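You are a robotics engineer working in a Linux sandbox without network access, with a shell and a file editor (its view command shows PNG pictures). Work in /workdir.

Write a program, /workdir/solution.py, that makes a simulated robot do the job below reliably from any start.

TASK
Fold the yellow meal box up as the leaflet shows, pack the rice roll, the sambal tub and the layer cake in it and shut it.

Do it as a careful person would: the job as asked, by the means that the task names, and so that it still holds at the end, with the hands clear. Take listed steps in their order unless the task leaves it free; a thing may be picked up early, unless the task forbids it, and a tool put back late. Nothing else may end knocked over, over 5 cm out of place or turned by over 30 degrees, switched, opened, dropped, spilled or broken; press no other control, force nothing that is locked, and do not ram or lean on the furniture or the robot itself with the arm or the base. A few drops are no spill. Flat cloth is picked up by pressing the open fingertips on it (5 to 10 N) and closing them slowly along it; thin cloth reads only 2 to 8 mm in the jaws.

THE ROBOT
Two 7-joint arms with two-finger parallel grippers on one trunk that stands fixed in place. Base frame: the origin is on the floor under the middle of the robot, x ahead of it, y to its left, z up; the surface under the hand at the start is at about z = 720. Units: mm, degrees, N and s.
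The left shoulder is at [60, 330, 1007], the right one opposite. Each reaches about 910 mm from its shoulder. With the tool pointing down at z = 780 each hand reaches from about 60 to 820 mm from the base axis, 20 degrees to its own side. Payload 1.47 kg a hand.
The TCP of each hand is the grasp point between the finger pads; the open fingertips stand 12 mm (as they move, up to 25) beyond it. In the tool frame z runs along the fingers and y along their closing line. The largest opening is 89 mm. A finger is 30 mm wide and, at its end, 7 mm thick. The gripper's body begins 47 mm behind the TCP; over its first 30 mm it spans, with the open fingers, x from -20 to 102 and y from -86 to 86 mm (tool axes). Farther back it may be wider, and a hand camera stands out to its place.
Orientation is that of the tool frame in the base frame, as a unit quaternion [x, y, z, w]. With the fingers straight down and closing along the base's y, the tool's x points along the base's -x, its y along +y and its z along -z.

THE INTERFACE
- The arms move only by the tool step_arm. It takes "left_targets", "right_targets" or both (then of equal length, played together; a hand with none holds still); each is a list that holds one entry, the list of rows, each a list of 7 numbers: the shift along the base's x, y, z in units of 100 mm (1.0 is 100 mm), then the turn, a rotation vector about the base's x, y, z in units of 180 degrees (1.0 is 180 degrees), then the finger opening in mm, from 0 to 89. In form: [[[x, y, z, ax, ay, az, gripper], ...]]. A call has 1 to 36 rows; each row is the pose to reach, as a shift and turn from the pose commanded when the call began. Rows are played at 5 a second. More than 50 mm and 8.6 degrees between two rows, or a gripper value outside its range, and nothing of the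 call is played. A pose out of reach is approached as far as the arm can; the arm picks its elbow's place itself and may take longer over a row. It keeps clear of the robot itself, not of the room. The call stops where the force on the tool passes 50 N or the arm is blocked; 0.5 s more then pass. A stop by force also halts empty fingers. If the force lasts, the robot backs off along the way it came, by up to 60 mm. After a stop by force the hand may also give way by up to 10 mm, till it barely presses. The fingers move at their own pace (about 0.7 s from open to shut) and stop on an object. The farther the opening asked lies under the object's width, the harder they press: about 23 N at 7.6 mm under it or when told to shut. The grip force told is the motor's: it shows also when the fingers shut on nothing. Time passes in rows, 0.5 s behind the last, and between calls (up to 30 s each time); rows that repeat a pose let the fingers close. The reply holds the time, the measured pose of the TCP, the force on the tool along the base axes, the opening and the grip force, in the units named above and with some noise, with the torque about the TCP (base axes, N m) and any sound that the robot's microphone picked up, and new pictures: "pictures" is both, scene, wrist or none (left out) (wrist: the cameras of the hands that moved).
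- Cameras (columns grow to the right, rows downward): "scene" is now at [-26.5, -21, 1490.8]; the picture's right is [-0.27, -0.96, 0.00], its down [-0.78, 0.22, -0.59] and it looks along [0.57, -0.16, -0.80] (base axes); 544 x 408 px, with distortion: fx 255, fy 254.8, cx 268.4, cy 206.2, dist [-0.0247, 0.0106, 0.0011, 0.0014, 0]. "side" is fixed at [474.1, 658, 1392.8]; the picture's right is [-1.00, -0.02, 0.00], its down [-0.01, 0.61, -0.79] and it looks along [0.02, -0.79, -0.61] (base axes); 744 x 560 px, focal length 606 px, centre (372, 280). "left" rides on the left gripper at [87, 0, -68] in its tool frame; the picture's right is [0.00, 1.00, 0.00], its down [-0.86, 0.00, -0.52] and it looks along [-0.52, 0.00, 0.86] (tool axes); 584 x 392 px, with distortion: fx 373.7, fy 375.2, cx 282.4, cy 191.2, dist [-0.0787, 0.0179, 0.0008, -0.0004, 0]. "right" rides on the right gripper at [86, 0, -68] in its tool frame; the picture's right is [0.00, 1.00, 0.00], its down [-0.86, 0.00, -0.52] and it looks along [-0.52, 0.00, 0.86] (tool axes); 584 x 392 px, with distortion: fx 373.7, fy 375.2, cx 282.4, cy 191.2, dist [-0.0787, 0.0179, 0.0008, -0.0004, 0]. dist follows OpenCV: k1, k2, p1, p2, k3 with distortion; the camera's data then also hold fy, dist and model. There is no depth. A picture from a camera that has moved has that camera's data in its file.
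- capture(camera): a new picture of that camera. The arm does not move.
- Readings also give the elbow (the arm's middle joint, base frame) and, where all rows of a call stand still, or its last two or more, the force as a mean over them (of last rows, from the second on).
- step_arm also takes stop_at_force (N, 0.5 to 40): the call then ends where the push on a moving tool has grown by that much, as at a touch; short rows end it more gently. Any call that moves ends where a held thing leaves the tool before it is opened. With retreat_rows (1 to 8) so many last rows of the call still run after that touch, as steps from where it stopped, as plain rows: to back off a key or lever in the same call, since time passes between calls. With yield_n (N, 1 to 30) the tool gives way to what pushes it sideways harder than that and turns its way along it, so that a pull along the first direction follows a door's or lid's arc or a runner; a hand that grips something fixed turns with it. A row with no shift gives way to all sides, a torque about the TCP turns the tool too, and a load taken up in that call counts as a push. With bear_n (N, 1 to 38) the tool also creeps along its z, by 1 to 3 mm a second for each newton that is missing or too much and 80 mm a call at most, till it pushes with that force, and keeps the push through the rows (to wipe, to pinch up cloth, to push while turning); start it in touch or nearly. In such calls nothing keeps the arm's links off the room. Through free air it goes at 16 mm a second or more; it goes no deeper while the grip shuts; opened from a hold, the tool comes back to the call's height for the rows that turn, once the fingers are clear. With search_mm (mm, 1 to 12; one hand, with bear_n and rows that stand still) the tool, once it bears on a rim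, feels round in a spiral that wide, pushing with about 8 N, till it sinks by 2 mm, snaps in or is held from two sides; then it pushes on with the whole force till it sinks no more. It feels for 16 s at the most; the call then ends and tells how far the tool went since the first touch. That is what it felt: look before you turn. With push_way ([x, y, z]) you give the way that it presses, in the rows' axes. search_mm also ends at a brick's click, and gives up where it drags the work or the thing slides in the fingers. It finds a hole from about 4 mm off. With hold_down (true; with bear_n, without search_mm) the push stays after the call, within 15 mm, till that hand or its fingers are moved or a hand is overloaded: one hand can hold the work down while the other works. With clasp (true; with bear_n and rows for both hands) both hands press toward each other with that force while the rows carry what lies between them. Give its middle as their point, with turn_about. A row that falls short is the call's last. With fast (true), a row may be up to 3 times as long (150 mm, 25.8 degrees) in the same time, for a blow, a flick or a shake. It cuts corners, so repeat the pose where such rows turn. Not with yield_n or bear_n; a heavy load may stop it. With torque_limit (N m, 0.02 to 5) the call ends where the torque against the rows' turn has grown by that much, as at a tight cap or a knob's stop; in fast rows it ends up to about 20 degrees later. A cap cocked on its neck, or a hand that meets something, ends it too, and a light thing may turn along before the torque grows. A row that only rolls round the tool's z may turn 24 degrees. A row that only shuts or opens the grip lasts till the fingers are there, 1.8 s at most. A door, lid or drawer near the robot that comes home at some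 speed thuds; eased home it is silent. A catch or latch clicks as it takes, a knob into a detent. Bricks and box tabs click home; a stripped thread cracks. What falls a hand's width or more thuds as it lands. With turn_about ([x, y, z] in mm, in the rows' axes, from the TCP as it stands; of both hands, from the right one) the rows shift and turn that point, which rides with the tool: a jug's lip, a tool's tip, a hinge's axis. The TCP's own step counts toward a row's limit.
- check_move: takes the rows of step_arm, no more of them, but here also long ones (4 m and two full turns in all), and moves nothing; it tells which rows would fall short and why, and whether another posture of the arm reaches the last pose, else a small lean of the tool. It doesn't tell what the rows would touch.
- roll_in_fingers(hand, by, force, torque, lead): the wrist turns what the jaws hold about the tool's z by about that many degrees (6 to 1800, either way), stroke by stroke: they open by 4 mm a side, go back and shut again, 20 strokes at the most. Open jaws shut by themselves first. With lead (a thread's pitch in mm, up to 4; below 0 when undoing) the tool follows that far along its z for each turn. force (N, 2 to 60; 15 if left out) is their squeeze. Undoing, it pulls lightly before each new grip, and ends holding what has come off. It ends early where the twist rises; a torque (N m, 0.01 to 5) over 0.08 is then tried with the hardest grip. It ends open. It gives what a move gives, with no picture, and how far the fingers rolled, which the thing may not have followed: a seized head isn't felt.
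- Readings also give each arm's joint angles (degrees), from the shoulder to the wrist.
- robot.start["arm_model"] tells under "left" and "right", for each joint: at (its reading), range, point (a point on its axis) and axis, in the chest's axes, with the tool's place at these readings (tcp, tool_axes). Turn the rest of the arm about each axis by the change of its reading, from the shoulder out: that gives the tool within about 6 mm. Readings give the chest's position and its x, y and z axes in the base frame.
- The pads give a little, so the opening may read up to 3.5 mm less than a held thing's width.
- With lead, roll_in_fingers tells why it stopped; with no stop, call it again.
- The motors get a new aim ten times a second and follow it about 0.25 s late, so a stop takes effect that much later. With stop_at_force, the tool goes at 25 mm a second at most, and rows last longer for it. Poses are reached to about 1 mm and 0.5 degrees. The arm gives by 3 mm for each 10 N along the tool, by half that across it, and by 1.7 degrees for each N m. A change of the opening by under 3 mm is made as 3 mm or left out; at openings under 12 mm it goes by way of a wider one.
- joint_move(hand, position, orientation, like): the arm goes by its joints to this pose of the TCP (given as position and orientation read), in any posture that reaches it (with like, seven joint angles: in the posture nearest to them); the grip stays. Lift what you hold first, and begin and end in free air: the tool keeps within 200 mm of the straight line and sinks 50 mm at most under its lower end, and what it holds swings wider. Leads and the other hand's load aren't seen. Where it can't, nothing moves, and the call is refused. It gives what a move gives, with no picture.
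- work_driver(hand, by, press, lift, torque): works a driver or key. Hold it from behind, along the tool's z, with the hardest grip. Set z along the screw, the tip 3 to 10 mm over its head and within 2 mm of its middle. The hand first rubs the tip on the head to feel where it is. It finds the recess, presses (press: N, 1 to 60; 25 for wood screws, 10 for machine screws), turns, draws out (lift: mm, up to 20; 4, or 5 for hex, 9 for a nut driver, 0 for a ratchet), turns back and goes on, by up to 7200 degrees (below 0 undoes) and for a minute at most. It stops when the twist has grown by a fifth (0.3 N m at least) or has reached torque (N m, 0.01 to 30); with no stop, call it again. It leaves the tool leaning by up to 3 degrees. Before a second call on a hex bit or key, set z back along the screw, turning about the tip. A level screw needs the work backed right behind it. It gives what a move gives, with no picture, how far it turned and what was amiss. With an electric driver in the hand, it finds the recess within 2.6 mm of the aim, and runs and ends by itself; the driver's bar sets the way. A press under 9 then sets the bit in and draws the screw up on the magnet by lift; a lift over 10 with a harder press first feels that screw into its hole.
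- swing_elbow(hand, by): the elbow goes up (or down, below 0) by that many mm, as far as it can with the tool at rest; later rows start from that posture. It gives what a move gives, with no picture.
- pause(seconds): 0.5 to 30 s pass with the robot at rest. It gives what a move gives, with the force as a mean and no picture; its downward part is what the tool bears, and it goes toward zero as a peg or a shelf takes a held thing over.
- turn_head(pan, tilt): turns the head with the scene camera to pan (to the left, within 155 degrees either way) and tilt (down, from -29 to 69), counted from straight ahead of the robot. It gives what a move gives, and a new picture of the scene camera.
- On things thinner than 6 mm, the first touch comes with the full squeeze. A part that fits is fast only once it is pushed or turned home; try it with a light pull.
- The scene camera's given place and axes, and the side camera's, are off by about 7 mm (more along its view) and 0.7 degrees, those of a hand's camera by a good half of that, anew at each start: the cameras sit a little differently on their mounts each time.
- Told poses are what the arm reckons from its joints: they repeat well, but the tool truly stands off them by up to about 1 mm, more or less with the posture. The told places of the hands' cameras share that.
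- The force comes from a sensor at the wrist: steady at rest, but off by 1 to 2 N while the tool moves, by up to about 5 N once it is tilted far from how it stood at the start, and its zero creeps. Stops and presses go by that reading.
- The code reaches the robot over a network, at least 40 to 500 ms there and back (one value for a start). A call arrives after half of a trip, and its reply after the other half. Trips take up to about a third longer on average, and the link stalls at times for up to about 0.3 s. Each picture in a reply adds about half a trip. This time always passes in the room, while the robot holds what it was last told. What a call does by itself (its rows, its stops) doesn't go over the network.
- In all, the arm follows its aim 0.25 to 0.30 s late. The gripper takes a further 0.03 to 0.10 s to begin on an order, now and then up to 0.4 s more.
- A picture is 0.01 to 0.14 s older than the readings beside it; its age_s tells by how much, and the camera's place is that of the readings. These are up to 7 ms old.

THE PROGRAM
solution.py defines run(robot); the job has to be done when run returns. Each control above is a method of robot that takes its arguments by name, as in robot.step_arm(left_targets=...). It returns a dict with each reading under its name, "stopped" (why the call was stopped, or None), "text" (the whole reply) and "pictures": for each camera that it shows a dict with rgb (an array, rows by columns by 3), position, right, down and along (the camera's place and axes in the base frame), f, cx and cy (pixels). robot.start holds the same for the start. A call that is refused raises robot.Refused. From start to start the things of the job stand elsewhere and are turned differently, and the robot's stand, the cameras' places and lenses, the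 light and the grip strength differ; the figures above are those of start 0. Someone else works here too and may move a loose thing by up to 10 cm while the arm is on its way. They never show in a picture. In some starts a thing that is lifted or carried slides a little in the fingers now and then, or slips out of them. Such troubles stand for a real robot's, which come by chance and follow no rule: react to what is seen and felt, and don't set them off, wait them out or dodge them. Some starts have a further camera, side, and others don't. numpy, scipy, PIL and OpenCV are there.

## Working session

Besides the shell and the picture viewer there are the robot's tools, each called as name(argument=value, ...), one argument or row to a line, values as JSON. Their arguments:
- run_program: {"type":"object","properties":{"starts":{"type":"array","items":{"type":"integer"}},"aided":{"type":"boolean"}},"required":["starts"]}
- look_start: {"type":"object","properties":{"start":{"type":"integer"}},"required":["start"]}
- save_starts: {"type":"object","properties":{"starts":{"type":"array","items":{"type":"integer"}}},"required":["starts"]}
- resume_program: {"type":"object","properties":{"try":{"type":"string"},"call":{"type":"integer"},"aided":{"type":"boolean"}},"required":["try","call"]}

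Start 0 reads:
time_s: 0.0
left_position: [462.3, -22.0, 1012.8]
left_orientation: [-0.001, 1.0, 0.001, -0.001]
left_ft_force: [0.0, 0.0, 0.0]
left_torque: [0.0, 0.0, 0.0]
left_grip_width: 88.7
left_grip_force: 0.1
left_joint angles: [30.8, 11.5, 11.7, 95.5, -2.4, 73.4, -137.1]
left_elbow: [148.0, 265.0, 1283.9]
right_position: [350.4, -411.6, 980.2]
right_orientation: [0.0, 1.0, 0.0, 0.0]
right_ft_force: [0.0, 0.0, 0.0]
right_torque: [0.0, 0.0, 0.0]
right_grip_width: 88.7
right_grip_force: 0.0
right_joint angles: [-61.6, -44.1, 36.7, 144.1, 25.5, 75.3, 139.6]
right_elbow: [5.1, -162.1, 1247.0]
chest position: [-0.2, 0.2, 1007.2]
chest axes: [[1.0, 0.0, 0.0], [0.0, 1.0, 0.0], [0.0, 0.0, 1.0]]
head pan, tilt: [-15.5, 53.6]
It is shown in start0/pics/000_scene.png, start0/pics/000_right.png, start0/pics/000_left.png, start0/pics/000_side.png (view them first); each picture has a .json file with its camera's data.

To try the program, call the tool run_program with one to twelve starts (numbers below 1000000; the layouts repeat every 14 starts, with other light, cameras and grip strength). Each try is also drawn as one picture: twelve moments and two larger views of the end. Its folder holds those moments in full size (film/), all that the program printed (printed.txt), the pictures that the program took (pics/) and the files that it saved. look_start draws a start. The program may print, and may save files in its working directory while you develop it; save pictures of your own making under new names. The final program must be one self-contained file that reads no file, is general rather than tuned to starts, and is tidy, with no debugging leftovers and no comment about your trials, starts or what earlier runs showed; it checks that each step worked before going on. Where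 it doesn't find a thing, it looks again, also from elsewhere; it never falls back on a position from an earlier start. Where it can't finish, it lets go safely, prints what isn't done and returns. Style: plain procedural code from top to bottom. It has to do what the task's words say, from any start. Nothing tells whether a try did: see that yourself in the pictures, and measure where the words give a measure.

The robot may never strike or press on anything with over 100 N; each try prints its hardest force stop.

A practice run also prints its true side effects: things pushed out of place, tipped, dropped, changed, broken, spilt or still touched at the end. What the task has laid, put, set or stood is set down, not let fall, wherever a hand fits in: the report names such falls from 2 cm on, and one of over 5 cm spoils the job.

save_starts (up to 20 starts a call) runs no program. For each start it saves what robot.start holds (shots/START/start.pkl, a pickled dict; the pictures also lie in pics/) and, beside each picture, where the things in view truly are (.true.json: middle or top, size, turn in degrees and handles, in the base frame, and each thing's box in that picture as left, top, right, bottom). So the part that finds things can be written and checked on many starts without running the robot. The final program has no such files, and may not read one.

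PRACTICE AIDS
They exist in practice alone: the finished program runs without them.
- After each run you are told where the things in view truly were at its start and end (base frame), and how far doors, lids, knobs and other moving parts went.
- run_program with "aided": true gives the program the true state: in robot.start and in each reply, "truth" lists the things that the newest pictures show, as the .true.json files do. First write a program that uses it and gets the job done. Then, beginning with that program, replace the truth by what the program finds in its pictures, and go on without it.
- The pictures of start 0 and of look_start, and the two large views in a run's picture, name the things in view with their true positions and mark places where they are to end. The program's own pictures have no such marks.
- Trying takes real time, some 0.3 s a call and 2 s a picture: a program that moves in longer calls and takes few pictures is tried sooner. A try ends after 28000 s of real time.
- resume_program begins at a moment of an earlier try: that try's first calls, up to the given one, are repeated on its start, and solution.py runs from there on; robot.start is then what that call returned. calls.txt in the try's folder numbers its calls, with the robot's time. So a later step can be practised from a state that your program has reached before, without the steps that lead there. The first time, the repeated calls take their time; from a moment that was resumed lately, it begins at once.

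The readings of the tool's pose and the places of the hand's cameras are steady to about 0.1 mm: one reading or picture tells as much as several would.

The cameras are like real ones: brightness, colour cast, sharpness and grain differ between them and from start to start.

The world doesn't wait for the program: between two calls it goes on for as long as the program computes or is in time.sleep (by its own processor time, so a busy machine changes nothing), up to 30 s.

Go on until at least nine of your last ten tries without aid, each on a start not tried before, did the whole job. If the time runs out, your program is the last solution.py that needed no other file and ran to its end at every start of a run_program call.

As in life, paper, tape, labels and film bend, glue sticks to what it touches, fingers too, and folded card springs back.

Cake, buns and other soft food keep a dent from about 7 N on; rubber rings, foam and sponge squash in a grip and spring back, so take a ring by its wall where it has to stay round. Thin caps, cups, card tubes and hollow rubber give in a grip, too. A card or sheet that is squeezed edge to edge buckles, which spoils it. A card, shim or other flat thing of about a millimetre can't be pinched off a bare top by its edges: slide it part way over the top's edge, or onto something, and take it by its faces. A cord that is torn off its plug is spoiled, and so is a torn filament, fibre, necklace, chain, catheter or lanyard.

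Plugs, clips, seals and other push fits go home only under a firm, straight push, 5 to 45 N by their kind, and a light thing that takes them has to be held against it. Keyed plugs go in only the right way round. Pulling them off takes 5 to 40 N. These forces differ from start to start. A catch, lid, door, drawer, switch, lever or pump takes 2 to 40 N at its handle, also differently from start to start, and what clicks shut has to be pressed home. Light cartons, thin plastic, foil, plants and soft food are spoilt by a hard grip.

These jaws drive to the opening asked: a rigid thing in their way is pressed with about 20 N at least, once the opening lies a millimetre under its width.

```bash
cd /workdir && ls -laR . | head -50 && cat start0/pics/*.json; nproc; free -g; python3 -V; pip list 2>/dev/null
```

```text
.:
total 16
drwxr-xr-x  4 agent agent 4096 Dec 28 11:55 .
drwxr-xr-x 22 root  root  4096 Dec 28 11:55 ..
drwxr-xr-x  2 agent agent 4096 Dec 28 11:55 pics
drwxr-xr-x  3 agent agent 4096 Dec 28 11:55 start0

./pics:
total 8
drwxr-xr-x 2 agent agent 4096 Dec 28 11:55 .
drwxr-xr-x 4 agent agent 4096 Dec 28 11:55 ..

./start0:
total 12
drwxr-xr-x 3 agent agent 4096 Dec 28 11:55 .
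drwxr-xr-x 4 agent agent 4096 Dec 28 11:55 ..
drwxr-xr-x 2 agent agent 4096 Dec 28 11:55 pics

./start0/pics:
total 1560
drwxr-xr-x 2 agent agent   4096 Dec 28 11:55 .
drwxr-xr-x 3 agent agent   4096 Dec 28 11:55 ..
-rw-r--r-- 1 agent agent    268 Jan  1  1970 000_left.json
-rw-r--r-- 1 agent agent 309526 Jan  1  1970 000_left.png
-rw-r--r-- 1 agent agent    274 Jan  1  1970 000_right.json
-rw-r--r-- 1 agent agent 334420 Jan  1  1970 000_right.png
-rw-r--r-- 1 agent agent    275 Jan  1  1970 000_scene.json
-rw-r--r-- 1 agent agent 321239 Jan  1  1970 000_scene.png
-rw-r--r-- 1 agent agent    197 Jan  1  1970 000_side.json
-rw-r--r-- 1 agent agent 601879 Jan  1  1970 000_side.png
{"position": [375.9, -22.3, 1081.7], "right": [-0.0, 1.0, -0.0007], "down": [0.857, 0.0003, 0.5153], "along": [0.5153, -0.0005, -0.857], "f": 373.7, "cx": 282.4, "cy": 191.2, "fy": 375.2, "dist": [-0.0787, 0.0179, 0.0008, -0.0004, 0], "model": "radial", "age_s": 0.04}{"position": [264.7, -411.6, 1048.2], "right": [0.0004, 1.0, -0.0014], "down": [0.8565, 0.0004, 0.5162], "along": [0.5162, -0.0014, -0.8565], "f": 373.7, "cx": 282.4, "cy": 191.2, "fy": 375.2, "dist": [-0.0787, 0.0179, 0.0008, -0.0004, 0], "model": "radial", "age_s": 0.023}{"position": [-26.5, -21.0, 1490.8], "right": [-0.2675, -0.9636, 0.0], "down": [-0.7753, 0.2152, -0.5938], "along": [0.5722, -0.1588, -0.8046], "f": 255.0, "cx": 268.4, "cy": 206.2, "fy": 254.8, "dist": [-0.0247, 0.0106, 0.0011, 0.0014, 0], "model": "radial", "age_s": 0.049}{"position": [474.1, 658.0, 1392.8], "right": [-0.9998, -0.0203, 0.0], "down": [-0.0124, 0.6113, -0.7913], "along": [0.0161, -0.7912, -0.6114], "f": 606.5, "cx": 372.0, "cy": 280.0, "age_s": 0.105}2
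               total        used        free      shared  buff/cache   available
Mem:               3           0           3           0           0           3
Swap:              0           0           0
Python 3.13.15
```

View /workdir/start0/pics/000_scene.png

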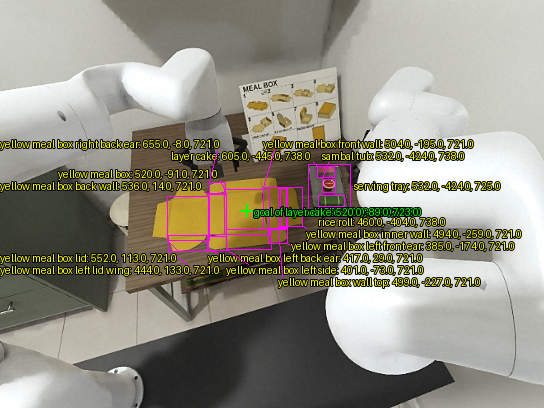

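View /workdir/start0/pics/000_right.png

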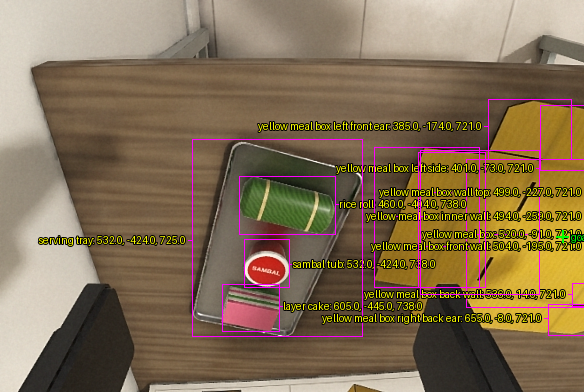

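View /workdir/start0/pics/000_left.png

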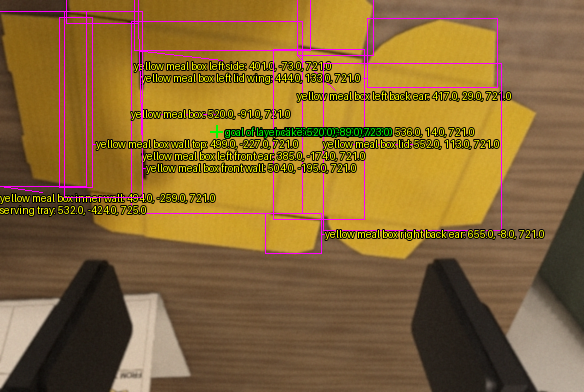

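View /workdir/start0/pics/000_side.png

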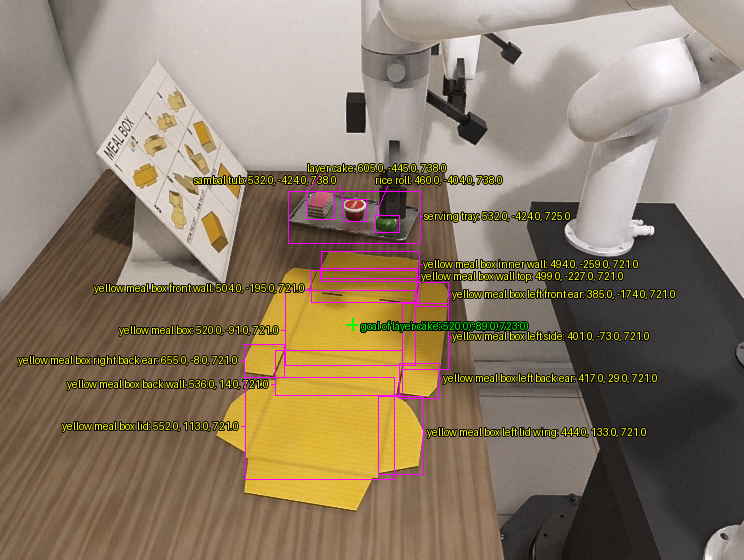

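save_starts(
  starts=[0,1,2,3,4,5,6,7,8,9,10,11,12,13],
)

```text
shots/0: start.pkl, pics/000_scene.true.json, pics/000_right.true.json, pics/000_left.true.json, pics/000_side.true.json
shots/1: start.pkl, pics/000_scene.true.json, pics/000_right.true.json, pics/000_left.true.json, pics/000_side.true.json
shots/2: start.pkl, pics/000_scene.true.json, pics/000_right.true.json, pics/000_left.true.json, pics/000_side.true.json
shots/3: start.pkl, pics/000_scene.true.json, pics/000_right.true.json, pics/000_left.true.json, pics/000_side.true.json
shots/4: start.pkl, pics/000_scene.true.json, pics/000_right.true.json, pics/000_left.true.json, pics/000_side.true.json
shots/5: start.pkl, pics/000_scene.true.json, pics/000_right.true.json, pics/000_left.true.json, pics/000_side.true.json
shots/6: start.pkl, pics/000_scene.true.json, pics/000_right.true.json, pics/000_left.true.json, pics/000_side.true.json
shots/7: start.pkl, pics/000_scene.true.json, pics/000_right.true.json, pics/000_left.true.json, pics/000_side.true.json
shots/8: start.pkl, pics/000_scene.true.json, pics/000_right.true.json, pics/000_left.true.json, pics/000_side.true.json
shots/9: start.pkl, pics/000_scene.true.json, pics/000_right.true.json, pics/000_left.true.json, pics/000_side.true.json
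shots/10: start.pkl, pics/000_scene.true.json, pics/000_right.true.json, pics/000_left.true.json, pics/000_side.true.json
shots/11: start.pkl, pics/000_scene.true.json, pics/000_right.true.json, pics/000_left.true.json, pics/000_side.true.json
shots/12: start.pkl, pics/000_scene.true.json, pics/000_right.true.json, pics/000_left.true.json, pics/000_side.true.json
shots/13: start.pkl, pics/000_scene.true.json, pics/000_right.true.json, pics/000_left.true.json, pics/000_side.true.json
```

```bash
cd /workdir && ls -R shots/0 && cat shots/0/pics/000_scene.true.json && python3 -c "
import pickle
d=pickle.load(open('shots/0/start.pkl','rb'))
for k,v in d.items():
    if k=='pictures':
        for c,p in v.items(): print(c,{a:(b if a!='rgb' else b.shape) for a,b in p.items()})
    else: print(k,':',v)
"; python3 -c "import numpy,scipy,cv2,PIL;print(numpy.__version__,scipy.__version__,cv2.__version__,PIL.__version__)"; python3 -c "import matplotlib"; python3 -c "import mujoco"
```

```text
shots/0:
pics
start.pkl

shots/0/pics:
000_left.json
000_left.png
000_left.true.json
000_right.json
000_right.png
000_right.true.json
000_scene.json
000_scene.png
000_scene.true.json
000_side.json
000_side.png
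000_side.true.json
{"time_s": 0.0, "things": [{"name": "yellow meal box", "centre": [520.0, -91.0, 721.0], "size": [183.0, 153.0, 3.0], "yaw": -9.0, "tilt": 0, "foot_top_z": [720.0, 723.0], "box": [224, 189, 269, 234]}, {"name": "rice roll", "centre": [460.0, -404.0, 738.0], "size": [90.0, 39.0, 29.0], "yaw": 74.0, "tilt": 0, "foot_top_z": [724.0, 753.0], "box": [318, 195, 344, 206]}, {"name": "yellow meal box inside", "top": [520.0, -89.0, 723.0], "size": [156.0, 116.0], "yaw": -9.0}, {"name": "sambal tub", "centre": [532.0, -424.0, 738.0], "size": [47.0, 47.0, 28.0], "yaw": 74.0, "tilt": 0, "foot_top_z": [724.0, 752.0], "box": [322, 179, 335, 192]}, {"name": "layer cake", "centre": [605.0, -445.0, 738.0], "size": [60.0, 36.0, 28.0], "yaw": 74.0, "tilt": 0, "foot_top_z": [724.0, 752.0], "box": [317, 166, 334, 177]}, {"name": "yellow meal box left back ear", "centre": [417.0, 29.0, 721.0], "handles": [[431.0, 49.0, 721.0]], "moves": "turns", "axis": [0.99, -0.15, 0.0], "pivot": [412.0, 0.0, 721.0], "now": 0.0, "shut_open": [90.0, 0.0], "box": [208, 234, 226, 250]}, {"name": "yellow meal box left side", "centre": [401.0, -73.0, 721.0], "moves": "turns", "axis": [0.15, 0.99, 0.0], "pivot": [430.0, -77.0, 721.0], "now": -0.0, "shut_open": [90.0, 0.0], "box": [226, 229, 271, 249]}, {"name": "yellow meal box back wall", "centre": [536.0, 14.0, 721.0], "moves": "turns", "axis": [0.99, -0.15, 0.0], "pivot": [532.0, -15.0, 721.0], "now": -0.0, "shut_open": [90.0, 0.0], "box": [208, 193, 226, 236]}, {"name": "serving tray", "centre": [532.0, -424.0, 725.0], "size": [130.0, 250.0, 10.0], "yaw": 74.0, "tilt": 0, "foot_top_z": [720.0, 730.0], "box": [308, 164, 350, 214]}, {"name": "yellow meal box left lid wing", "centre": [444.0, 133.0, 721.0], "handles": [[427.0, 150.0, 721.0]], "moves":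 "turns", "axis": [0.15, 0.99, 0.0], "pivot": [466.0, 126.0, 721.0], "now": 0.0, "shut_open": [90.0, 0.0], "box": [168, 235, 207, 251]}, {"name": "yellow meal box inner wall", "centre": [494.0, -259.0, 721.0], "handles": [[491.0, -279.0, 721.0]], "moves": "turns", "axis": [-0.99, 0.15, 0.0], "pivot": [499.0, -231.0, 721.0], "now": 0.0, "shut_open": [90.0, 0.0], "box": [280, 187, 302, 226]}, {"name": "yellow meal box lid", "centre": [552.0, 113.0, 721.0], "moves": "turns", "axis": [0.99, -0.15, 0.0], "pivot": [541.0, 42.0, 721.0], "now": 0.0, "shut_open": [90.0, 0.0], "box": [167, 196, 209, 240]}, {"name": "yellow meal box left front ear", "centre": [385.0, -174.0, 721.0], "handles": [[393.0, -198.0, 721.0]], "moves": "turns", "axis": [-0.99, 0.15, 0.0], "pivot": [389.0, -145.0, 721.0], "now": -0.0, "shut_open": [90.0, 0.0], "box": [268, 228, 287, 243]}, {"name": "yellow meal box front wall", "centre": [504.0, -195.0, 721.0], "moves": "turns", "axis": [-0.99, 0.15, 0.0], "pivot": [509.0, -167.0, 721.0], "now": -0.0, "shut_open": [90.0, 0.0], "box": [263, 187, 286, 229]}, {"name": "yellow meal box right back ear", "centre": [655.0, -8.0, 721.0], "handles": [[654.0, 15.0, 721.0]], "moves": "turns", "axis": [0.99, -0.15, 0.0], "pivot": [651.0, -37.0, 721.0], "now": 0.0, "shut_open": [90.0, 0.0], "box": [209, 182, 225, 194]}, {"name": "yellow meal box wall top", "centre": [499.0, -227.0, 721.0], "moves": "turns", "axis": [-0.99, 0.15, 0.0], "pivot": [500.0, -224.0, 721.0], "now": -0.0, "shut_open": [90.0, 0.0], "box": [278, 188, 287, 227]}]}stopped : None
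text : time_s: 0.0
left_position: [462.3, -22.0, 1012.8]
left_orientation: [-0.001, 1.0, 0.001, -0.001]
left_ft_force: [0.0, 0.0, 0.0]
left_torque: [0.0, 0.0, 0.0]
left_grip_width: 88.7
left_grip_force: 0.1
left_joint angles: [30.8, 11.5, 11.7, 95.5, -2.4, 73.4, -137.1]
left_elbow: [148.0, 265.0, 1283.9]
right_position: [350.4, -411.6, 980.2]
right_orientation: [0.0, 1.0, 0.0, 0.0]
right_ft_force: [0.0, 0.0, 0.0]
right_torque: [0.0, 0.0, 0.0]
right_grip_width: 88.7
right_grip_force: 0.0
right_joint angles: [-61.6, -44.1, 36.7, 144.1, 25.5, 75.3, 139.6]
right_elbow: [5.1, -162.1, 1247.0]
chest position: [-0.2, 0.2, 1007.2]
chest axes: [[1.0, 0.0, 0.0], [0.0, 1.0, 0.0], [0.0, 0.0, 1.0]]
head pan, tilt: [-15.5, 53.6]
time_s : 0.0
left_position : [462.3, -22.0, 1012.8]
left_orientation : [-0.001, 1.0, 0.001, -0.001]
left_ft_force : [0.0, 0.0, 0.0]
left_torque : [0.0, 0.0, 0.0]
left_grip_width : 88.7
left_grip_force : 0.1
left_joint angles : [30.8, 11.5, 11.7, 95.5, -2.4, 73.4, -137.1]
left_elbow : [148.0, 265.0, 1283.9]
right_position : [350.4, -411.6, 980.2]
right_orientation : [0.0, 1.0, 0.0, 0.0]
right_ft_force : [0.0, 0.0, 0.0]
right_torque : [0.0, 0.0, 0.0]
right_grip_width : 88.7
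right_grip_force : 0.0
right_joint angles : [-61.6, -44.1, 36.7, 144.1, 25.5, 75.3, 139.6]
right_elbow : [5.1, -162.1, 1247.0]
chest position : [-0.2, 0.2, 1007.2]
chest axes : [[1.0, 0.0, 0.0], [0.0, 1.0, 0.0], [0.0, 0.0, 1.0]]
head pan, tilt : [-15.5, 53.6]
scene {'position': array([ -26.5,  -21. , 1490.8]), 'right': array([-0.2675, -0.9636,  0.    ]), 'down': array([-0.7753,  0.2152, -0.5938]), 'along': array([ 0.5722, -0.1588, -0.8046]), 'f': 255.0, 'cx': 268.4, 'cy': 206.2, 'fy': 254.8, 'dist': array([-0.0247,  0.0106,  0.0011,  0.0014,  0.    ]), 'model': 'radial', 'age_s': 0.049, 'rgb': (408, 544, 3)}
right {'position': array([ 264.7, -411.6, 1048.2]), 'right': array([ 4.0e-04,  1.0e+00, -1.4e-03]), 'down': array([8.565e-01, 4.000e-04, 5.162e-01]), 'along': array([ 0.5162, -0.0014, -0.8565]), 'f': 373.7, 'cx': 282.4, 'cy': 191.2, 'fy': 375.2, 'dist': array([-0.0787,  0.0179,  0.0008, -0.0004,  0.    ]), 'model': 'radial', 'age_s': 0.023, 'rgb': (392, 584, 3)}
left {'position': array([ 375.9,  -22.3, 1081.7]), 'right': array([-0.e+00,  1.e+00, -7.e-04]), 'down': array([8.570e-01, 3.000e-04, 5.153e-01]), 'along': array([ 5.153e-01, -5.000e-04, -8.570e-01]), 'f': 373.7, 'cx': 282.4, 'cy': 191.2, 'fy': 375.2, 'dist': array([-0.0787,  0.0179,  0.0008, -0.0004,  0.    ]), 'model': 'radial', 'age_s': 0.04, 'rgb': (392, 584, 3)}
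side {'position': array([ 474.1,  658. , 1392.8]), 'right': array([-0.9998, -0.0203,  0.    ]), 'down': array([-0.0124,  0.6113, -0.7913]), 'along': array([ 0.0161, -0.7912, -0.6114]), 'f': 606.5, 'cx': 372.0, 'cy': 280.0, 'age_s': 0.105, 'rgb': (560, 744, 3)}
arm_model : {'left': {'at': [30.75, 11.47, 11.66, 95.48, -2.4, 73.38, -137.07], 'range': [[-175.0, 175.0], [-116.0, 118.0], [-175.0, 175.0], [-3.0, 181.0], [-175.0, 175.0], [-95.0, 178.0], [-175.0, 175.0]], 'point': [[60.0, 330.0, 0.0], [60.0, 330.0, 0.0], [110.1, 300.2, 287.1], [147.9, 265.3, 276.9], [406.8, 29.3, 252.6], [406.8, 29.3, 252.6], [462.4, -22.3, 155.5]], 'axis': [[0.0, 0.0, -1.0], [0.5114, 0.8594, 0.0], [-0.1709, 0.1017, -0.98], [0.6711, 0.7403, -0.0402], [-0.7018, 0.6518, 0.2875], [0.6805, 0.7328, 0.0], [0.0012, -0.001, 1.0]], 'slides': [False, False, False, False, False, False, False], 'tcp': [462.2, -22.1, 5.7], 'tool_axes': [[-1.0, -0.0009, 0.0012], [-0.0009, 1.0, 0.001], [-0.0012, 0.001, -1.0]]}, 'right': {'at': [-61.6, -44.15, 36.72, 144.1, 25.52, 75.32, 139.62], 'range': [[-175.0, 175.0], [-116.0, 118.0], [-175.0, 175.0], [-3.0, 181.0], [-175.0, 175.0], [-95.0, 178.0], [-175.0, 175.0]], 'point': [[60.0, -330.0, 0.0], [60.0, -330.0, 0.0], [-37.1, -150.5, 210.2], [4.9, -162.1, 239.6], [292.5, -362.6, 220.3], [292.5, -362.6, 220.3], [350.4, -411.8, 123.2]], 'axis': [[0.0, 0.0, 1.0], [0.8796, 0.4757, 0.0], [-0.3313, 0.6127, 0.7176], [0.501, 0.7587, -0.4165], [0.7372, -0.6261, -0.2538], [0.6474, 0.7622, 0.0003], [-0.0002, 0.0005, -1.0]], 'slides': [False, False, False, False, False, False, False], 'tcp': [350.4, -411.7, -26.6], 'tool_axes': [[-1.0, -0.0006, 0.0002], [-0.0006, 1.0, 0.0005], [-0.0002, 0.0005, -1.0]]}}
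2.3.5 1.16.1 4.12.0 12.3.0Traceback (most recent call last):
  File "<string>", line 1, in <module>
    import matplotlib
ModuleNotFoundError: No module named 'matplotlib'
```

View /workdir/shots/0/pics/000_scene.png

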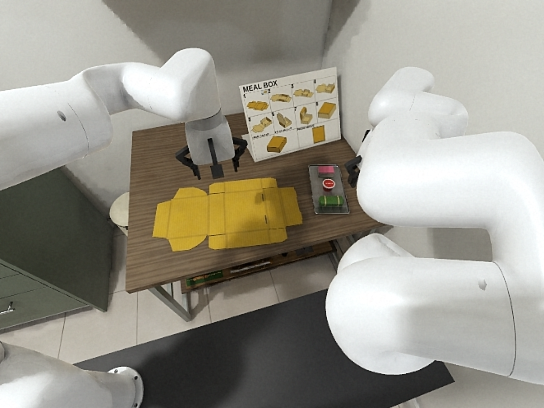

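View /workdir/shots/0/pics/000_side.png

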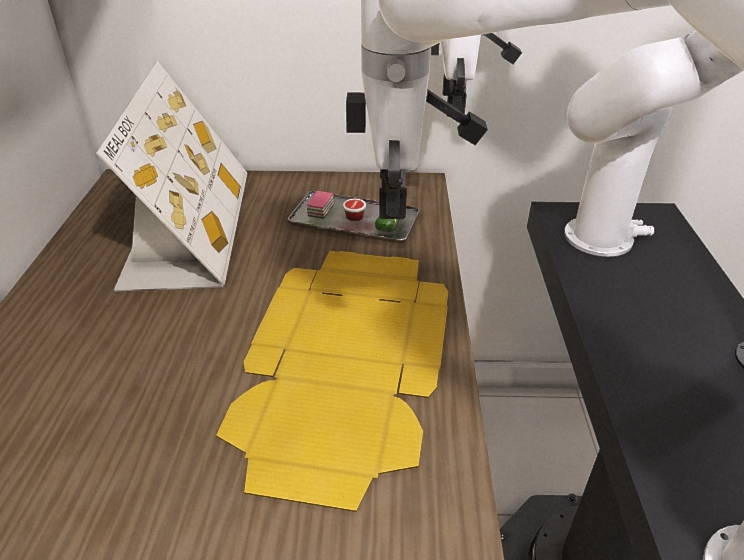

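View /workdir/pics/all_scene.png

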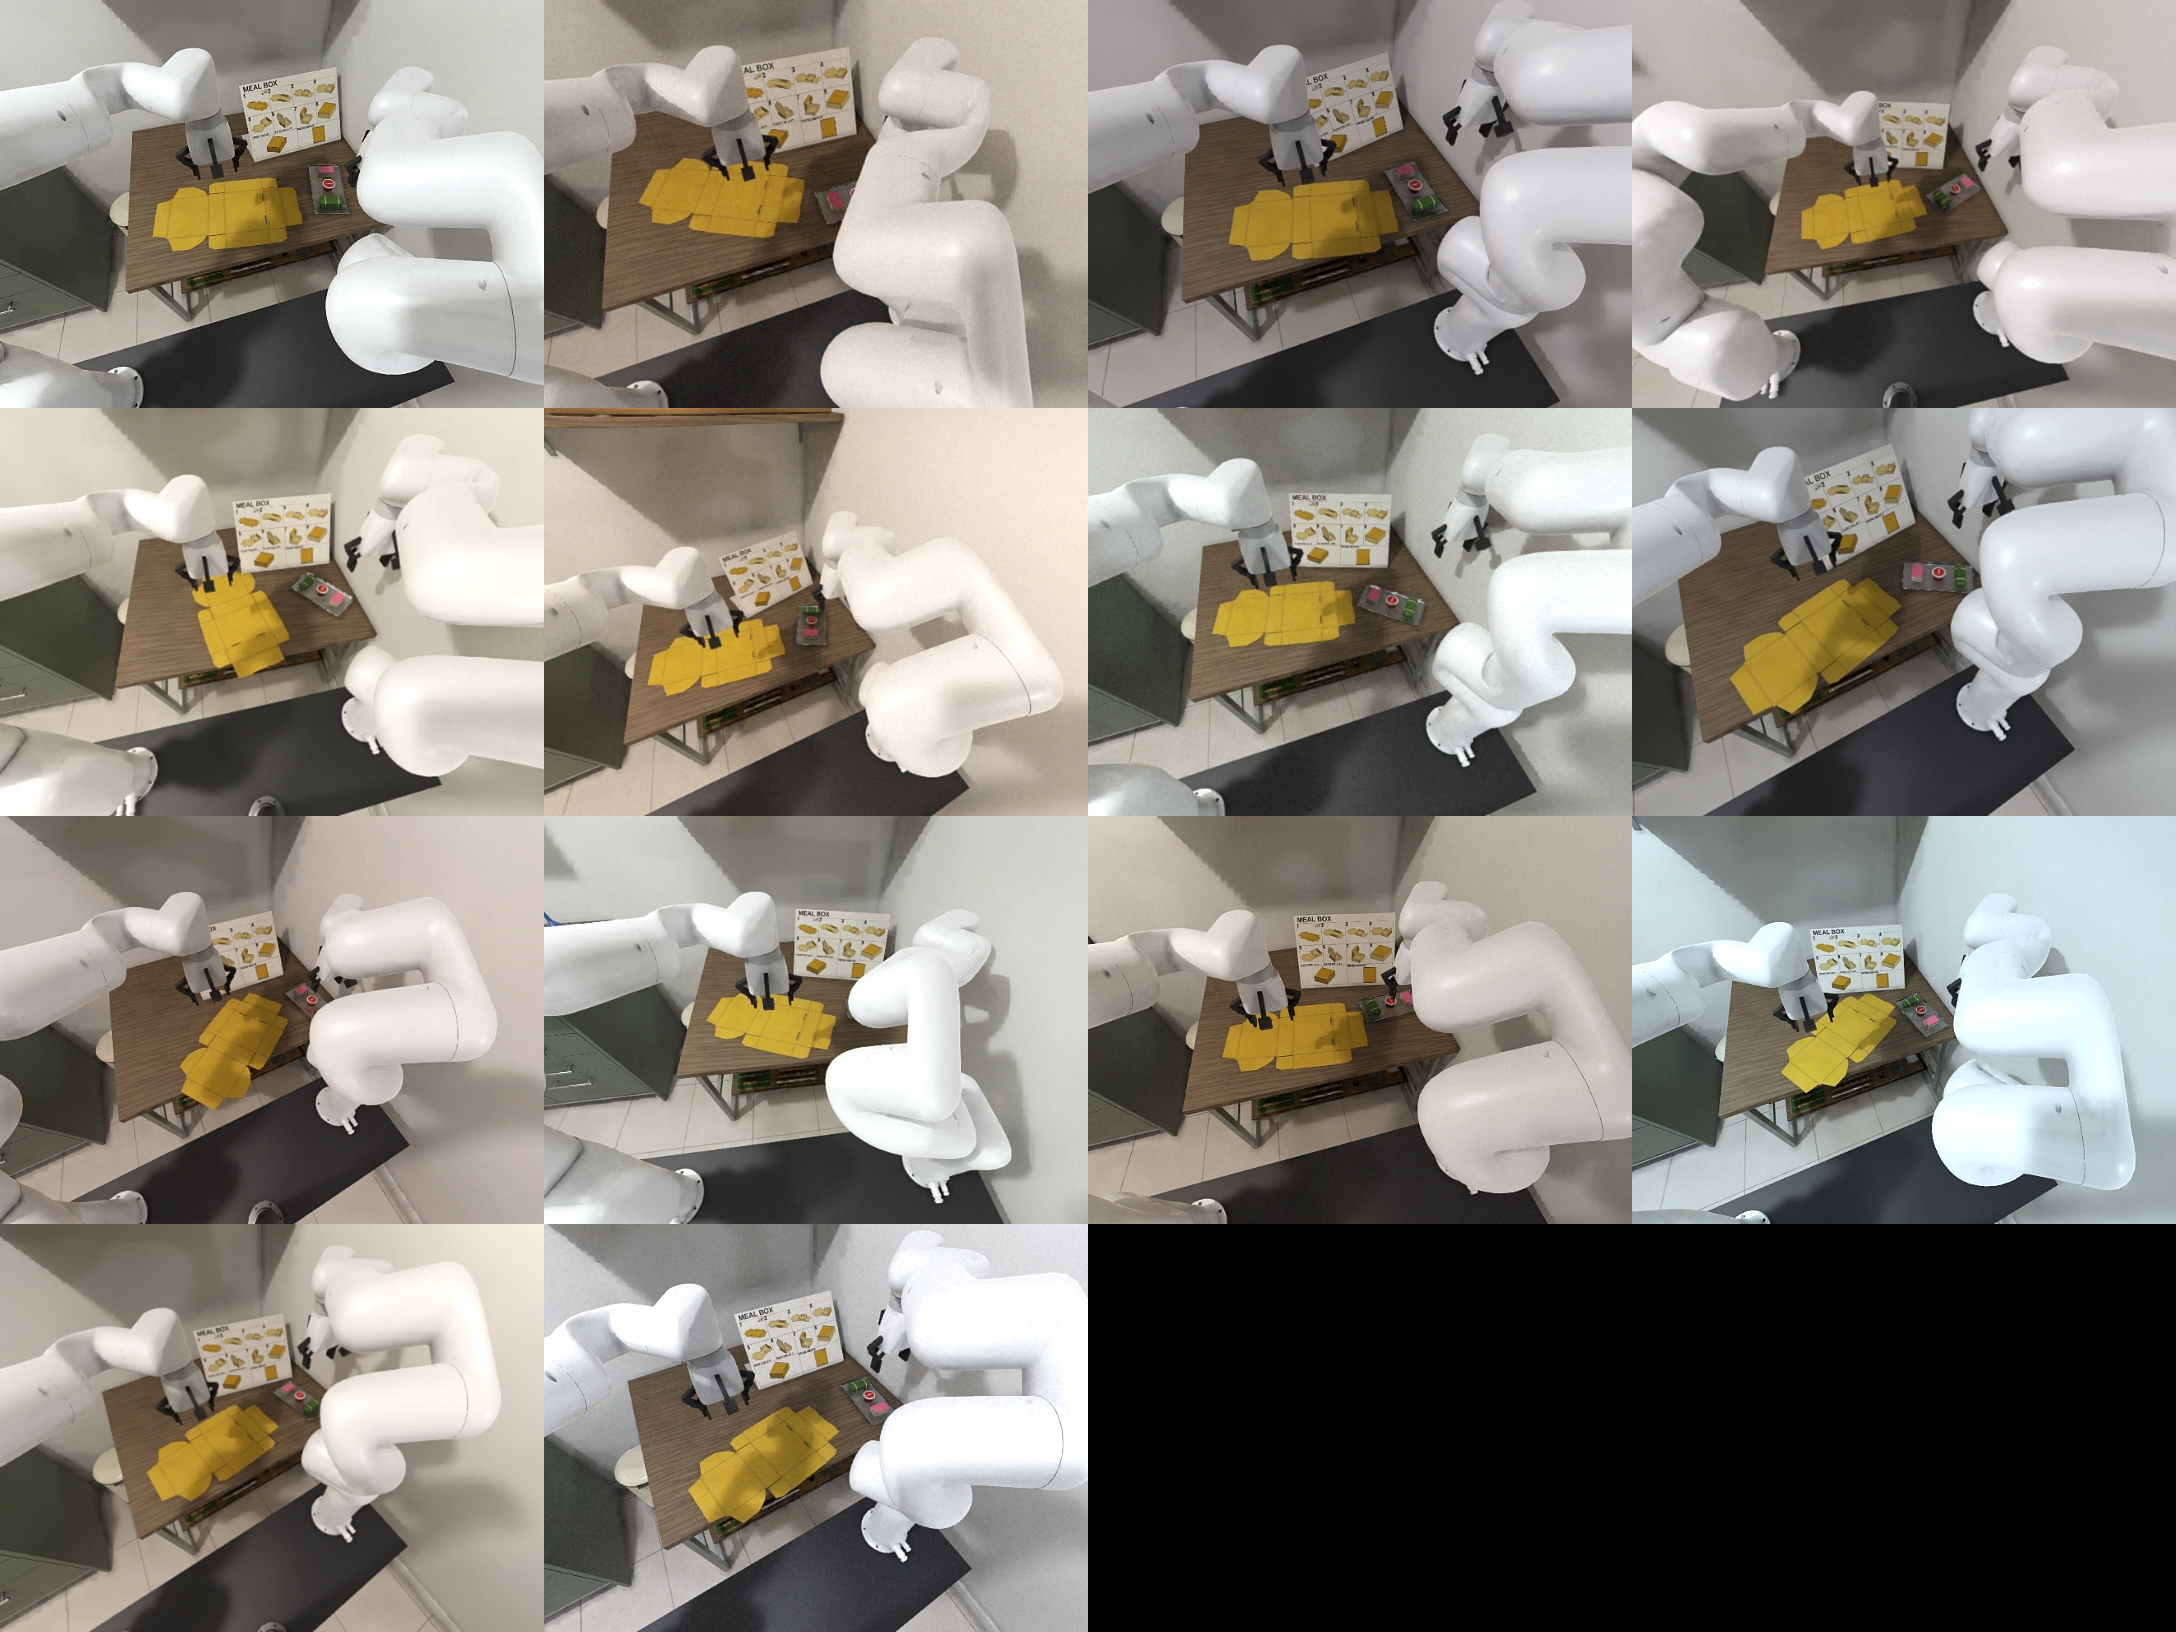

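```bash
cd /workdir && mkdir -p dev && cat > dev/cam.py <<'E'
import numpy as np, cv2, json, pickle, glob
def load(path):
    p=json.load(open(path.replace('.png','.json')))
    p={k:(np.array(v,float) if isinstance(v,list) else v) for k,v in p.items()}
    p['rgb']=cv2.imread(path)[...,::-1].copy()
    return p
def KD(p):
    K=np.array([[p['f'],0,p['cx']],[0,p.get('fy',p['f']),p['cy']],[0,0,1.]])
    return K,np.array(p.get('dist',np.zeros(5)),float)
def RC(p): return np.array([p['right'],p['down'],p['along']],float)
def ray(p,uv):
    K,D=KD(p)
    n=cv2.undistortPoints(np.array(uv,float).reshape(-1,1,2),K,D).reshape(-1,2)
    d=np.c_[n,np.ones(len(n))]@RC(p)
    return d/np.linalg.norm(d,axis=1,keepdims=True)
def onz(p,uv,z):
    d=ray(p,uv); o=np.array(p['position'],float)
    return o+d*((z-o[2])/d[:,2])[:,None]
def proj(p,P):
    K,D=KD(p)
    c=(np.array(P,float).reshape(-1,3)-p['position'])@RC(p).T
    x,y=c[:,0]/c[:,2],c[:,1]/c[:,2]; r=x*x+y*y
    k=1+D[0]*r+D[1]*r*r+D[4]*r**3
    xd=x*k+2*D[2]*x*y+D[3]*(r+2*x*x); yd=y*k+D[2]*(r+2*y*y)+2*D[3]*x*y
    return np.c_[K[0,0]*xd+K[0,2],K[1,1]*yd+K[1,2]]
def tri(obs):
    A=np.zeros((3,3));b=np.zeros(3)
    for p,uv in obs:
        d=ray(p,uv)[0];M=np.eye(3)-np.outer(d,d);A+=M;b+=M@p['position']
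    return np.linalg.solve(A,b)
E
python3 - <<'E'
import sys; sys.path.insert(0,'dev')
from cam import *
sc=load('shots/0/pics/000_scene.png'); sd=load('shots/0/pics/000_side.png')
for a,b in [((239,86),(97,152)),((336,67),(158,62)),((341,138),(247,170)),((255,162),(224,286))]:
    print(tri([(sc,a),(sd,b)]))
print('table',onz(sc,[(126,291),(132,133),(393,225)],720), onz(sd,[(445,173),(108,172),(500,558)],720))
th={}
for f in glob.glob('shots/*/pics/*.true.json'):
    s=f.split('/')[1]
    for t in json.load(open(f))['things']: th.setdefault(t['name'],{})[s]=t
for n in th:
    print(n,len(th[n]))
    for s in ['0','3','10']:
        if s in th[n]: print('    ',s,{k:v for k,v in th[n][s].items() if k not in('name','box')})
E
```

```text
[ 899.52073487 -162.84814083  992.64407087]
[ 933.1304993  -573.74614254  994.27560165]
[ 786.31759568 -588.65661106  744.48400474]
[ 753.27312675 -178.00662101  730.52564274]
table [[ 329.04868686  330.11641278  720.        ]
 [1122.49854123  344.6077932   720.        ]
 [ 322.23675545 -579.97646322  720.        ]] [[ 328.57151074 -627.55786975  720.        ]
 [1122.6086629  -616.43431503  720.        ]
 [ 335.55663608  302.10134905  720.        ]]
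yellow meal box 14
     0 {'centre': [520.0, -91.0, 721.0], 'size': [183.0, 153.0, 3.0], 'yaw': -9.0, 'tilt': 0, 'foot_top_z': [720.0, 723.0]}
     3 {'centre': [544.0, -16.0, 721.0], 'size': [183.0, 153.0, 3.0], 'yaw': 5.0, 'tilt': 0, 'foot_top_z': [720.0, 723.0]}
     10 {'centre': [584.0, -13.0, 721.0], 'size': [183.0, 153.0, 3.0], 'yaw': -7.0, 'tilt': 0, 'foot_top_z': [720.0, 723.0]}
rice roll 14
     0 {'centre': [460.0, -404.0, 738.0], 'size': [90.0, 39.0, 29.0], 'yaw': 74.0, 'tilt': 0, 'foot_top_z': [724.0, 753.0]}
     3 {'centre': [539.0, -304.0, 738.0], 'size': [90.0, 39.0, 29.0], 'yaw': 25.0, 'tilt': 0, 'foot_top_z': [724.0, 753.0]}
     10 {'centre': [645.0, -272.0, 738.0], 'size': [90.0, 39.0, 29.0], 'yaw': 3.0, 'tilt': 0, 'foot_top_z': [724.0, 753.0]}
yellow meal box inside 14
     0 {'top': [520.0, -89.0, 723.0], 'size': [156.0, 116.0], 'yaw': -9.0}
     3 {'top': [544.0, -14.0, 723.0], 'size': [156.0, 116.0], 'yaw': 5.0}
     10 {'top': [585.0, -11.0, 723.0], 'size': [156.0, 116.0], 'yaw': -7.0}
sambal tub 14
     0 {'centre': [532.0, -424.0, 738.0], 'size': [47.0, 47.0, 28.0], 'yaw': 74.0, 'tilt': 0, 'foot_top_z': [724.0, 752.0]}
     3 {'centre': [571.0, -372.0, 738.0], 'size': [47.0, 47.0, 28.0], 'yaw': 25.0, 'tilt': 0, 'foot_top_z': [724.0, 752.0]}
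     10 {'centre': [650.0, -347.0, 738.0], 'size': [47.0, 47.0, 28.0], 'yaw': 3.0, 'tilt': 0, 'foot_top_z': [724.0, 752.0]}
layer cake 14
     0 {'centre': [605.0, -445.0, 738.0], 'size': [60.0, 36.0, 28.0], 'yaw': 74.0, 'tilt': 0, 'foot_top_z': [724.0, 752.0]}
     3 {'centre': [603.0, -440.0, 738.0], 'size': [60.0, 36.0, 28.0], 'yaw': 25.0, 'tilt': 0, 'foot_top_z': [724.0, 752.0]}
     10 {'centre': [654.0, -422.0, 738.0], 'size': [60.0, 36.0, 28.0], 'yaw': 3.0, 'tilt': 0, 'foot_top_z': [724.0, 752.0]}
yellow meal box left side 14
     0 {'centre': [401.0, -73.0, 721.0], 'moves': 'turns', 'axis': [0.15, 0.99, 0.0], 'pivot': [430.0, -77.0, 721.0], 'now': -0.0, 'shut_open': [90.0, 0.0]}
     3 {'centre': [424.0, -26.0, 721.0], 'moves': 'turns', 'axis': [-0.09, 1.0, 0.0], 'pivot': [453.0, -24.0, 721.0], 'now': -0.0, 'shut_open': [90.0, 0.0]}
     10 {'centre': [465.0, 2.0, 721.0], 'moves': 'turns', 'axis': [0.12, 0.99, 0.0], 'pivot': [494.0, -2.0, 721.0], 'now': -0.0, 'shut_open': [90.0, 0.0]}
yellow meal box back wall 14
     0 {'centre': [536.0, 14.0, 721.0], 'moves': 'turns', 'axis': [0.99, -0.15, 0.0], 'pivot': [532.0, -15.0, 721.0], 'now': -0.0, 'shut_open': [90.0, 0.0]}
     3 {'centre': [535.0, 89.0, 721.0], 'moves': 'turns', 'axis': [1.0, 0.09, 0.0], 'pivot': [538.0, 60.0, 721.0], 'now': -0.0, 'shut_open': [90.0, 0.0]}
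     10 {'centre': [598.0, 92.0, 721.0], 'moves': 'turns', 'axis': [0.99, -0.12, 0.0], 'pivot': [594.0, 63.0, 721.0], 'now': -0.0, 'shut_open': [90.0, 0.0]}
yellow meal box front wall 13
     0 {'centre': [504.0, -195.0, 721.0], 'moves': 'turns', 'axis': [-0.99, 0.15, 0.0], 'pivot': [509.0, -167.0, 721.0], 'now': -0.0, 'shut_open': [90.0, 0.0]}
     3 {'centre': [553.0, -122.0, 721.0], 'moves': 'turns', 'axis': [-1.0, -0.09, 0.0], 'pivot': [551.0, -92.0, 721.0], 'now': -0.0, 'shut_open': [90.0, 0.0]}
     10 {'centre': [571.0, -118.0, 721.0], 'moves': 'turns', 'axis': [-0.99, 0.12, 0.0], 'pivot': [575.0, -89.0, 721.0], 'now': -0.0, 'shut_open': [90.0, 0.0]}
yellow meal box left back ear 14
     0 {'centre': [417.0, 29.0, 721.0], 'handles': [[431.0, 49.0, 721.0]], 'moves': 'turns', 'axis': [0.99, -0.15, 0.0], 'pivot': [412.0, 0.0, 721.0], 'now': 0.0, 'shut_open': [90.0, 0.0]}
     3 {'centre': [416.0, 76.0, 721.0], 'handles': [[425.0, 99.0, 721.0]], 'moves': 'turns', 'axis': [1.0, 0.09, 0.0], 'pivot': [417.0, 46.0, 721.0], 'now': 0.0, 'shut_open': [90.0, 0.0]}
     10 {'centre': [478.0, 104.0, 721.0], 'handles': [[492.0, 125.0, 721.0]], 'moves': 'turns', 'axis': [0.99, -0.12, 0.0], 'pivot': [473.0, 75.0, 721.0], 'now': 0.0, 'shut_open': [90.0, 0.0]}
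yellow meal box left front ear 14
     0 {'centre': [385.0, -174.0, 721.0], 'handles': [[393.0, -198.0, 721.0]], 'moves': 'turns', 'axis': [-0.99, 0.15, 0.0], 'pivot': [389.0, -145.0, 721.0], 'now': -0.0, 'shut_open': [90.0, 0.0]}
     3 {'centre': [433.0, -129.0, 721.0], 'handles': [[446.0, -150.0, 721.0]], 'moves': 'turns', 'axis': [-1.0, -0.09, 0.0], 'pivot': [430.0, -99.0, 721.0], 'now': -0.0, 'shut_open': [90.0, 0.0]}
     10 {'centre': [452.0, -100.0, 721.0], 'handles': [[461.0, -124.0, 721.0]], 'moves': 'turns', 'axis': [-0.99, 0.12, 0.0], 'pivot': [455.0, -71.0, 721.0], 'now': -0.0, 'shut_open': [90.0, 0.0]}
yellow meal box wall top 10
     0 {'centre': [499.0, -227.0, 721.0], 'moves': 'turns', 'axis': [-0.99, 0.15, 0.0], 'pivot': [500.0, -224.0, 721.0], 'now': -0.0, 'shut_open': [90.0, 0.0]}
     3 {'centre': [556.0, -154.0, 721.0], 'moves': 'turns', 'axis': [-1.0, -0.09, 0.0], 'pivot': [556.0, -150.0, 721.0], 'now': -0.0, 'shut_open': [90.0, 0.0]}
     10 {'centre': [567.0, -150.0, 721.0], 'moves': 'turns', 'axis': [-0.99, 0.12, 0.0], 'pivot': [568.0, -146.0, 721.0], 'now': -0.0, 'shut_open': [90.0, 0.0]}
yellow meal box right side 12
     3 {'centre': [665.0, -6.0, 721.0], 'moves': 'turns', 'axis': [0.09, -1.0, 0.0], 'pivot': [636.0, -8.0, 721.0], 'now': -0.0, 'shut_open': [90.0, 0.0]}
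yellow meal box inner wall 9
     0 {'centre': [494.0, -259.0, 721.0], 'handles': [[491.0, -279.0, 721.0]], 'moves': 'turns', 'axis': [-0.99, 0.15, 0.0], 'pivot': [499.0, -231.0, 721.0], 'now': 0.0, 'shut_open': [90.0, 0.0]}
     3 {'centre': [559.0, -186.0, 721.0], 'handles': [[561.0, -206.0, 721.0]], 'moves': 'turns', 'axis': [-1.0, -0.09, 0.0], 'pivot': [556.0, -157.0, 721.0], 'now': -0.0, 'shut_open': [90.0, 0.0]}
     10 {'centre': [563.0, -182.0, 721.0], 'handles': [[561.0, -202.0, 721.0]], 'moves': 'turns', 'axis': [-0.99, 0.12, 0.0], 'pivot': [567.0, -153.0, 721.0], 'now': 0.0, 'shut_open': [90.0, 0.0]}
yellow meal box right back ear 11
     0 {'centre': [655.0, -8.0, 721.0], 'handles': [[654.0, 15.0, 721.0]], 'moves': 'turns', 'axis': [0.99, -0.15, 0.0], 'pivot': [651.0, -37.0, 721.0], 'now': 0.0, 'shut_open': [90.0, 0.0]}
     3 {'centre': [656.0, 96.0, 721.0], 'handles': [[650.0, 118.0, 721.0]], 'moves': 'turns', 'axis': [1.0, 0.09, 0.0], 'pivot': [659.0, 67.0, 721.0], 'now': 0.0, 'shut_open': [90.0, 0.0]}
     10 {'centre': [717.0, 74.0, 721.0], 'handles': [[715.0, 97.0, 721.0]], 'moves': 'turns', 'axis': [0.99, -0.12, 0.0], 'pivot': [714.0, 45.0, 721.0], 'now': 0.0, 'shut_open': [90.0, 0.0]}
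yellow meal box right front ear 5
     3 {'centre': [673.0, -108.0, 721.0], 'handles': [[671.0, -131.0, 721.0]], 'moves': 'turns', 'axis': [-1.0, -0.09, 0.0], 'pivot': [671.0, -79.0, 721.0], 'now': -0.0, 'shut_open': [90.0, 0.0]}
yellow meal box lid 10
     0 {'centre': [552.0, 113.0, 721.0], 'moves': 'turns', 'axis': [0.99, -0.15, 0.0], 'pivot': [541.0, 42.0, 721.0], 'now': 0.0, 'shut_open': [90.0, 0.0]}
     3 {'centre': [527.0, 189.0, 721.0], 'moves': 'turns', 'axis': [1.0, 0.09, 0.0], 'pivot': [533.0, 118.0, 721.0], 'now': 0.0, 'shut_open': [90.0, 0.0]}
     10 {'centre': [610.0, 192.0, 721.0], 'moves': 'turns', 'axis': [0.99, -0.12, 0.0], 'pivot': [601.0, 121.0, 721.0], 'now': 0.0, 'shut_open': [90.0, 0.0]}
serving tray 10
     0 {'centre': [532.0, -424.0, 725.0], 'size': [130.0, 250.0, 10.0], 'yaw': 74.0, 'tilt': 0, 'foot_top_z': [720.0, 730.0]}
     10 {'centre': [650.0, -347.0, 725.0], 'size': [130.0, 250.0, 10.0], 'yaw': 3.0, 'tilt': 0, 'foot_top_z': [720.0, 730.0]}
yellow meal box right lid wing 4
yellow meal box left lid wing 11
     0 {'centre': [444.0, 133.0, 721.0], 'handles': [[427.0, 150.0, 721.0]], 'moves': 'turns', 'axis': [0.15, 0.99, 0.0], 'pivot': [466.0, 126.0, 721.0], 'now': 0.0, 'shut_open': [90.0, 0.0]}
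     10 {'centre': [502.0, 209.0, 721.0], 'handles': [[484.0, 225.0, 721.0]], 'moves': 'turns', 'axis': [0.12, 0.99, 0.0], 'pivot': [524.0, 203.0, 721.0], 'now': 0.0, 'shut_open': [90.0, 0.0]}
yellow meal box lid flap 3
```

```bash
cd /workdir && cat > dev/base0.py <<'E'
import numpy as np, cv2, json
from scipy.spatial.transform import Rotation as Rot
DOWN=np.array([[-1.,0,0],[0,1,0],[0,0,-1]])
CMD={}
def init(robot):
    for h in('left','right'):
        CMD[h]=[np.array(robot.start[h+'_position'],float),Rot.from_quat(robot.start[h+'_orientation']).as_matrix(),min(89,robot.start[h+'_grip_width'])]
def rot(ax,deg): 
    a=np.array({'x':[1,0,0],'y':[0,1,0],'z':[0,0,1]}[ax] if isinstance(ax,str) else ax,float)
    return Rot.from_rotvec(a/np.linalg.norm(a)*np.radians(deg)).as_matrix()
def goto(robot,h,p=None,R=None,g=None,mm=40,deg=8,**kw):
    p0,R0,g0=CMD[h]
    p=p0 if p is None else np.array(p,float); R=R0 if R is None else R; g=g0 if g is None else g
    rv=Rot.from_matrix(R@R0.T).as_rotvec()
    n=int(max(1,np.ceil(np.linalg.norm(p-p0)/mm),np.ceil(np.degrees(np.linalg.norm(rv))/deg)))
    rows=[list((p-p0)*(i+1)/n/100)+list(rv*(i+1)/n/np.pi)+[g] for i in range(n)]
    rows=[[float(x) for x in r] for r in rows]
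    r=robot.step_arm(**{h+'_targets':[rows]},**kw)
    CMD[h]=[p,R,g]
    if r['stopped']:
        print('stopped',r['stopped'])
        CMD[h]=[np.array(r[h+'_position'],float),Rot.from_quat(r[h+'_orientation']).as_matrix(),g]
    return r
E
cat dev/base0.py > solution.py; cat >> solution.py <<'E'
CAM=np.array([87,0,-68.])
def run(robot):
    init(robot)
    # leaflet
    TL=np.array([900,-163,993.]);TR=np.array([933,-574,994.]);BL=np.array([753,-178,731.])
    R=rot('z',5)@rot('y',-29)@DOWN
    n=np.cross(BL-TL,TR-TL);n/=np.linalg.norm(n)
    print(n)
    for (u,v,d) in [(.5,.5,330),(.27,.27,190),(.73,.27,190),(.73,.65,190),(.27,.65,190)]:
        c=TL+u*(TR-TL)+v*(BL-TL)+n*d
        goto(robot,'right',c-R@CAM,R)
        r=robot.capture(camera='right')
    print(r['text'])
    goto(robot,'right',[350,-411,980],DOWN)
    R=rot('z',-9)@rot('y',31)@DOWN
    for c in [(520,-10,1150),(500,-190,950),(520,-90,950),(540,60,950),(560,160,950)]:
        r=goto(robot,'left',np.array(c)-R@CAM,R)
        print(r['text'])
        robot.capture(camera='left')
E
```

```text
(no output)
```

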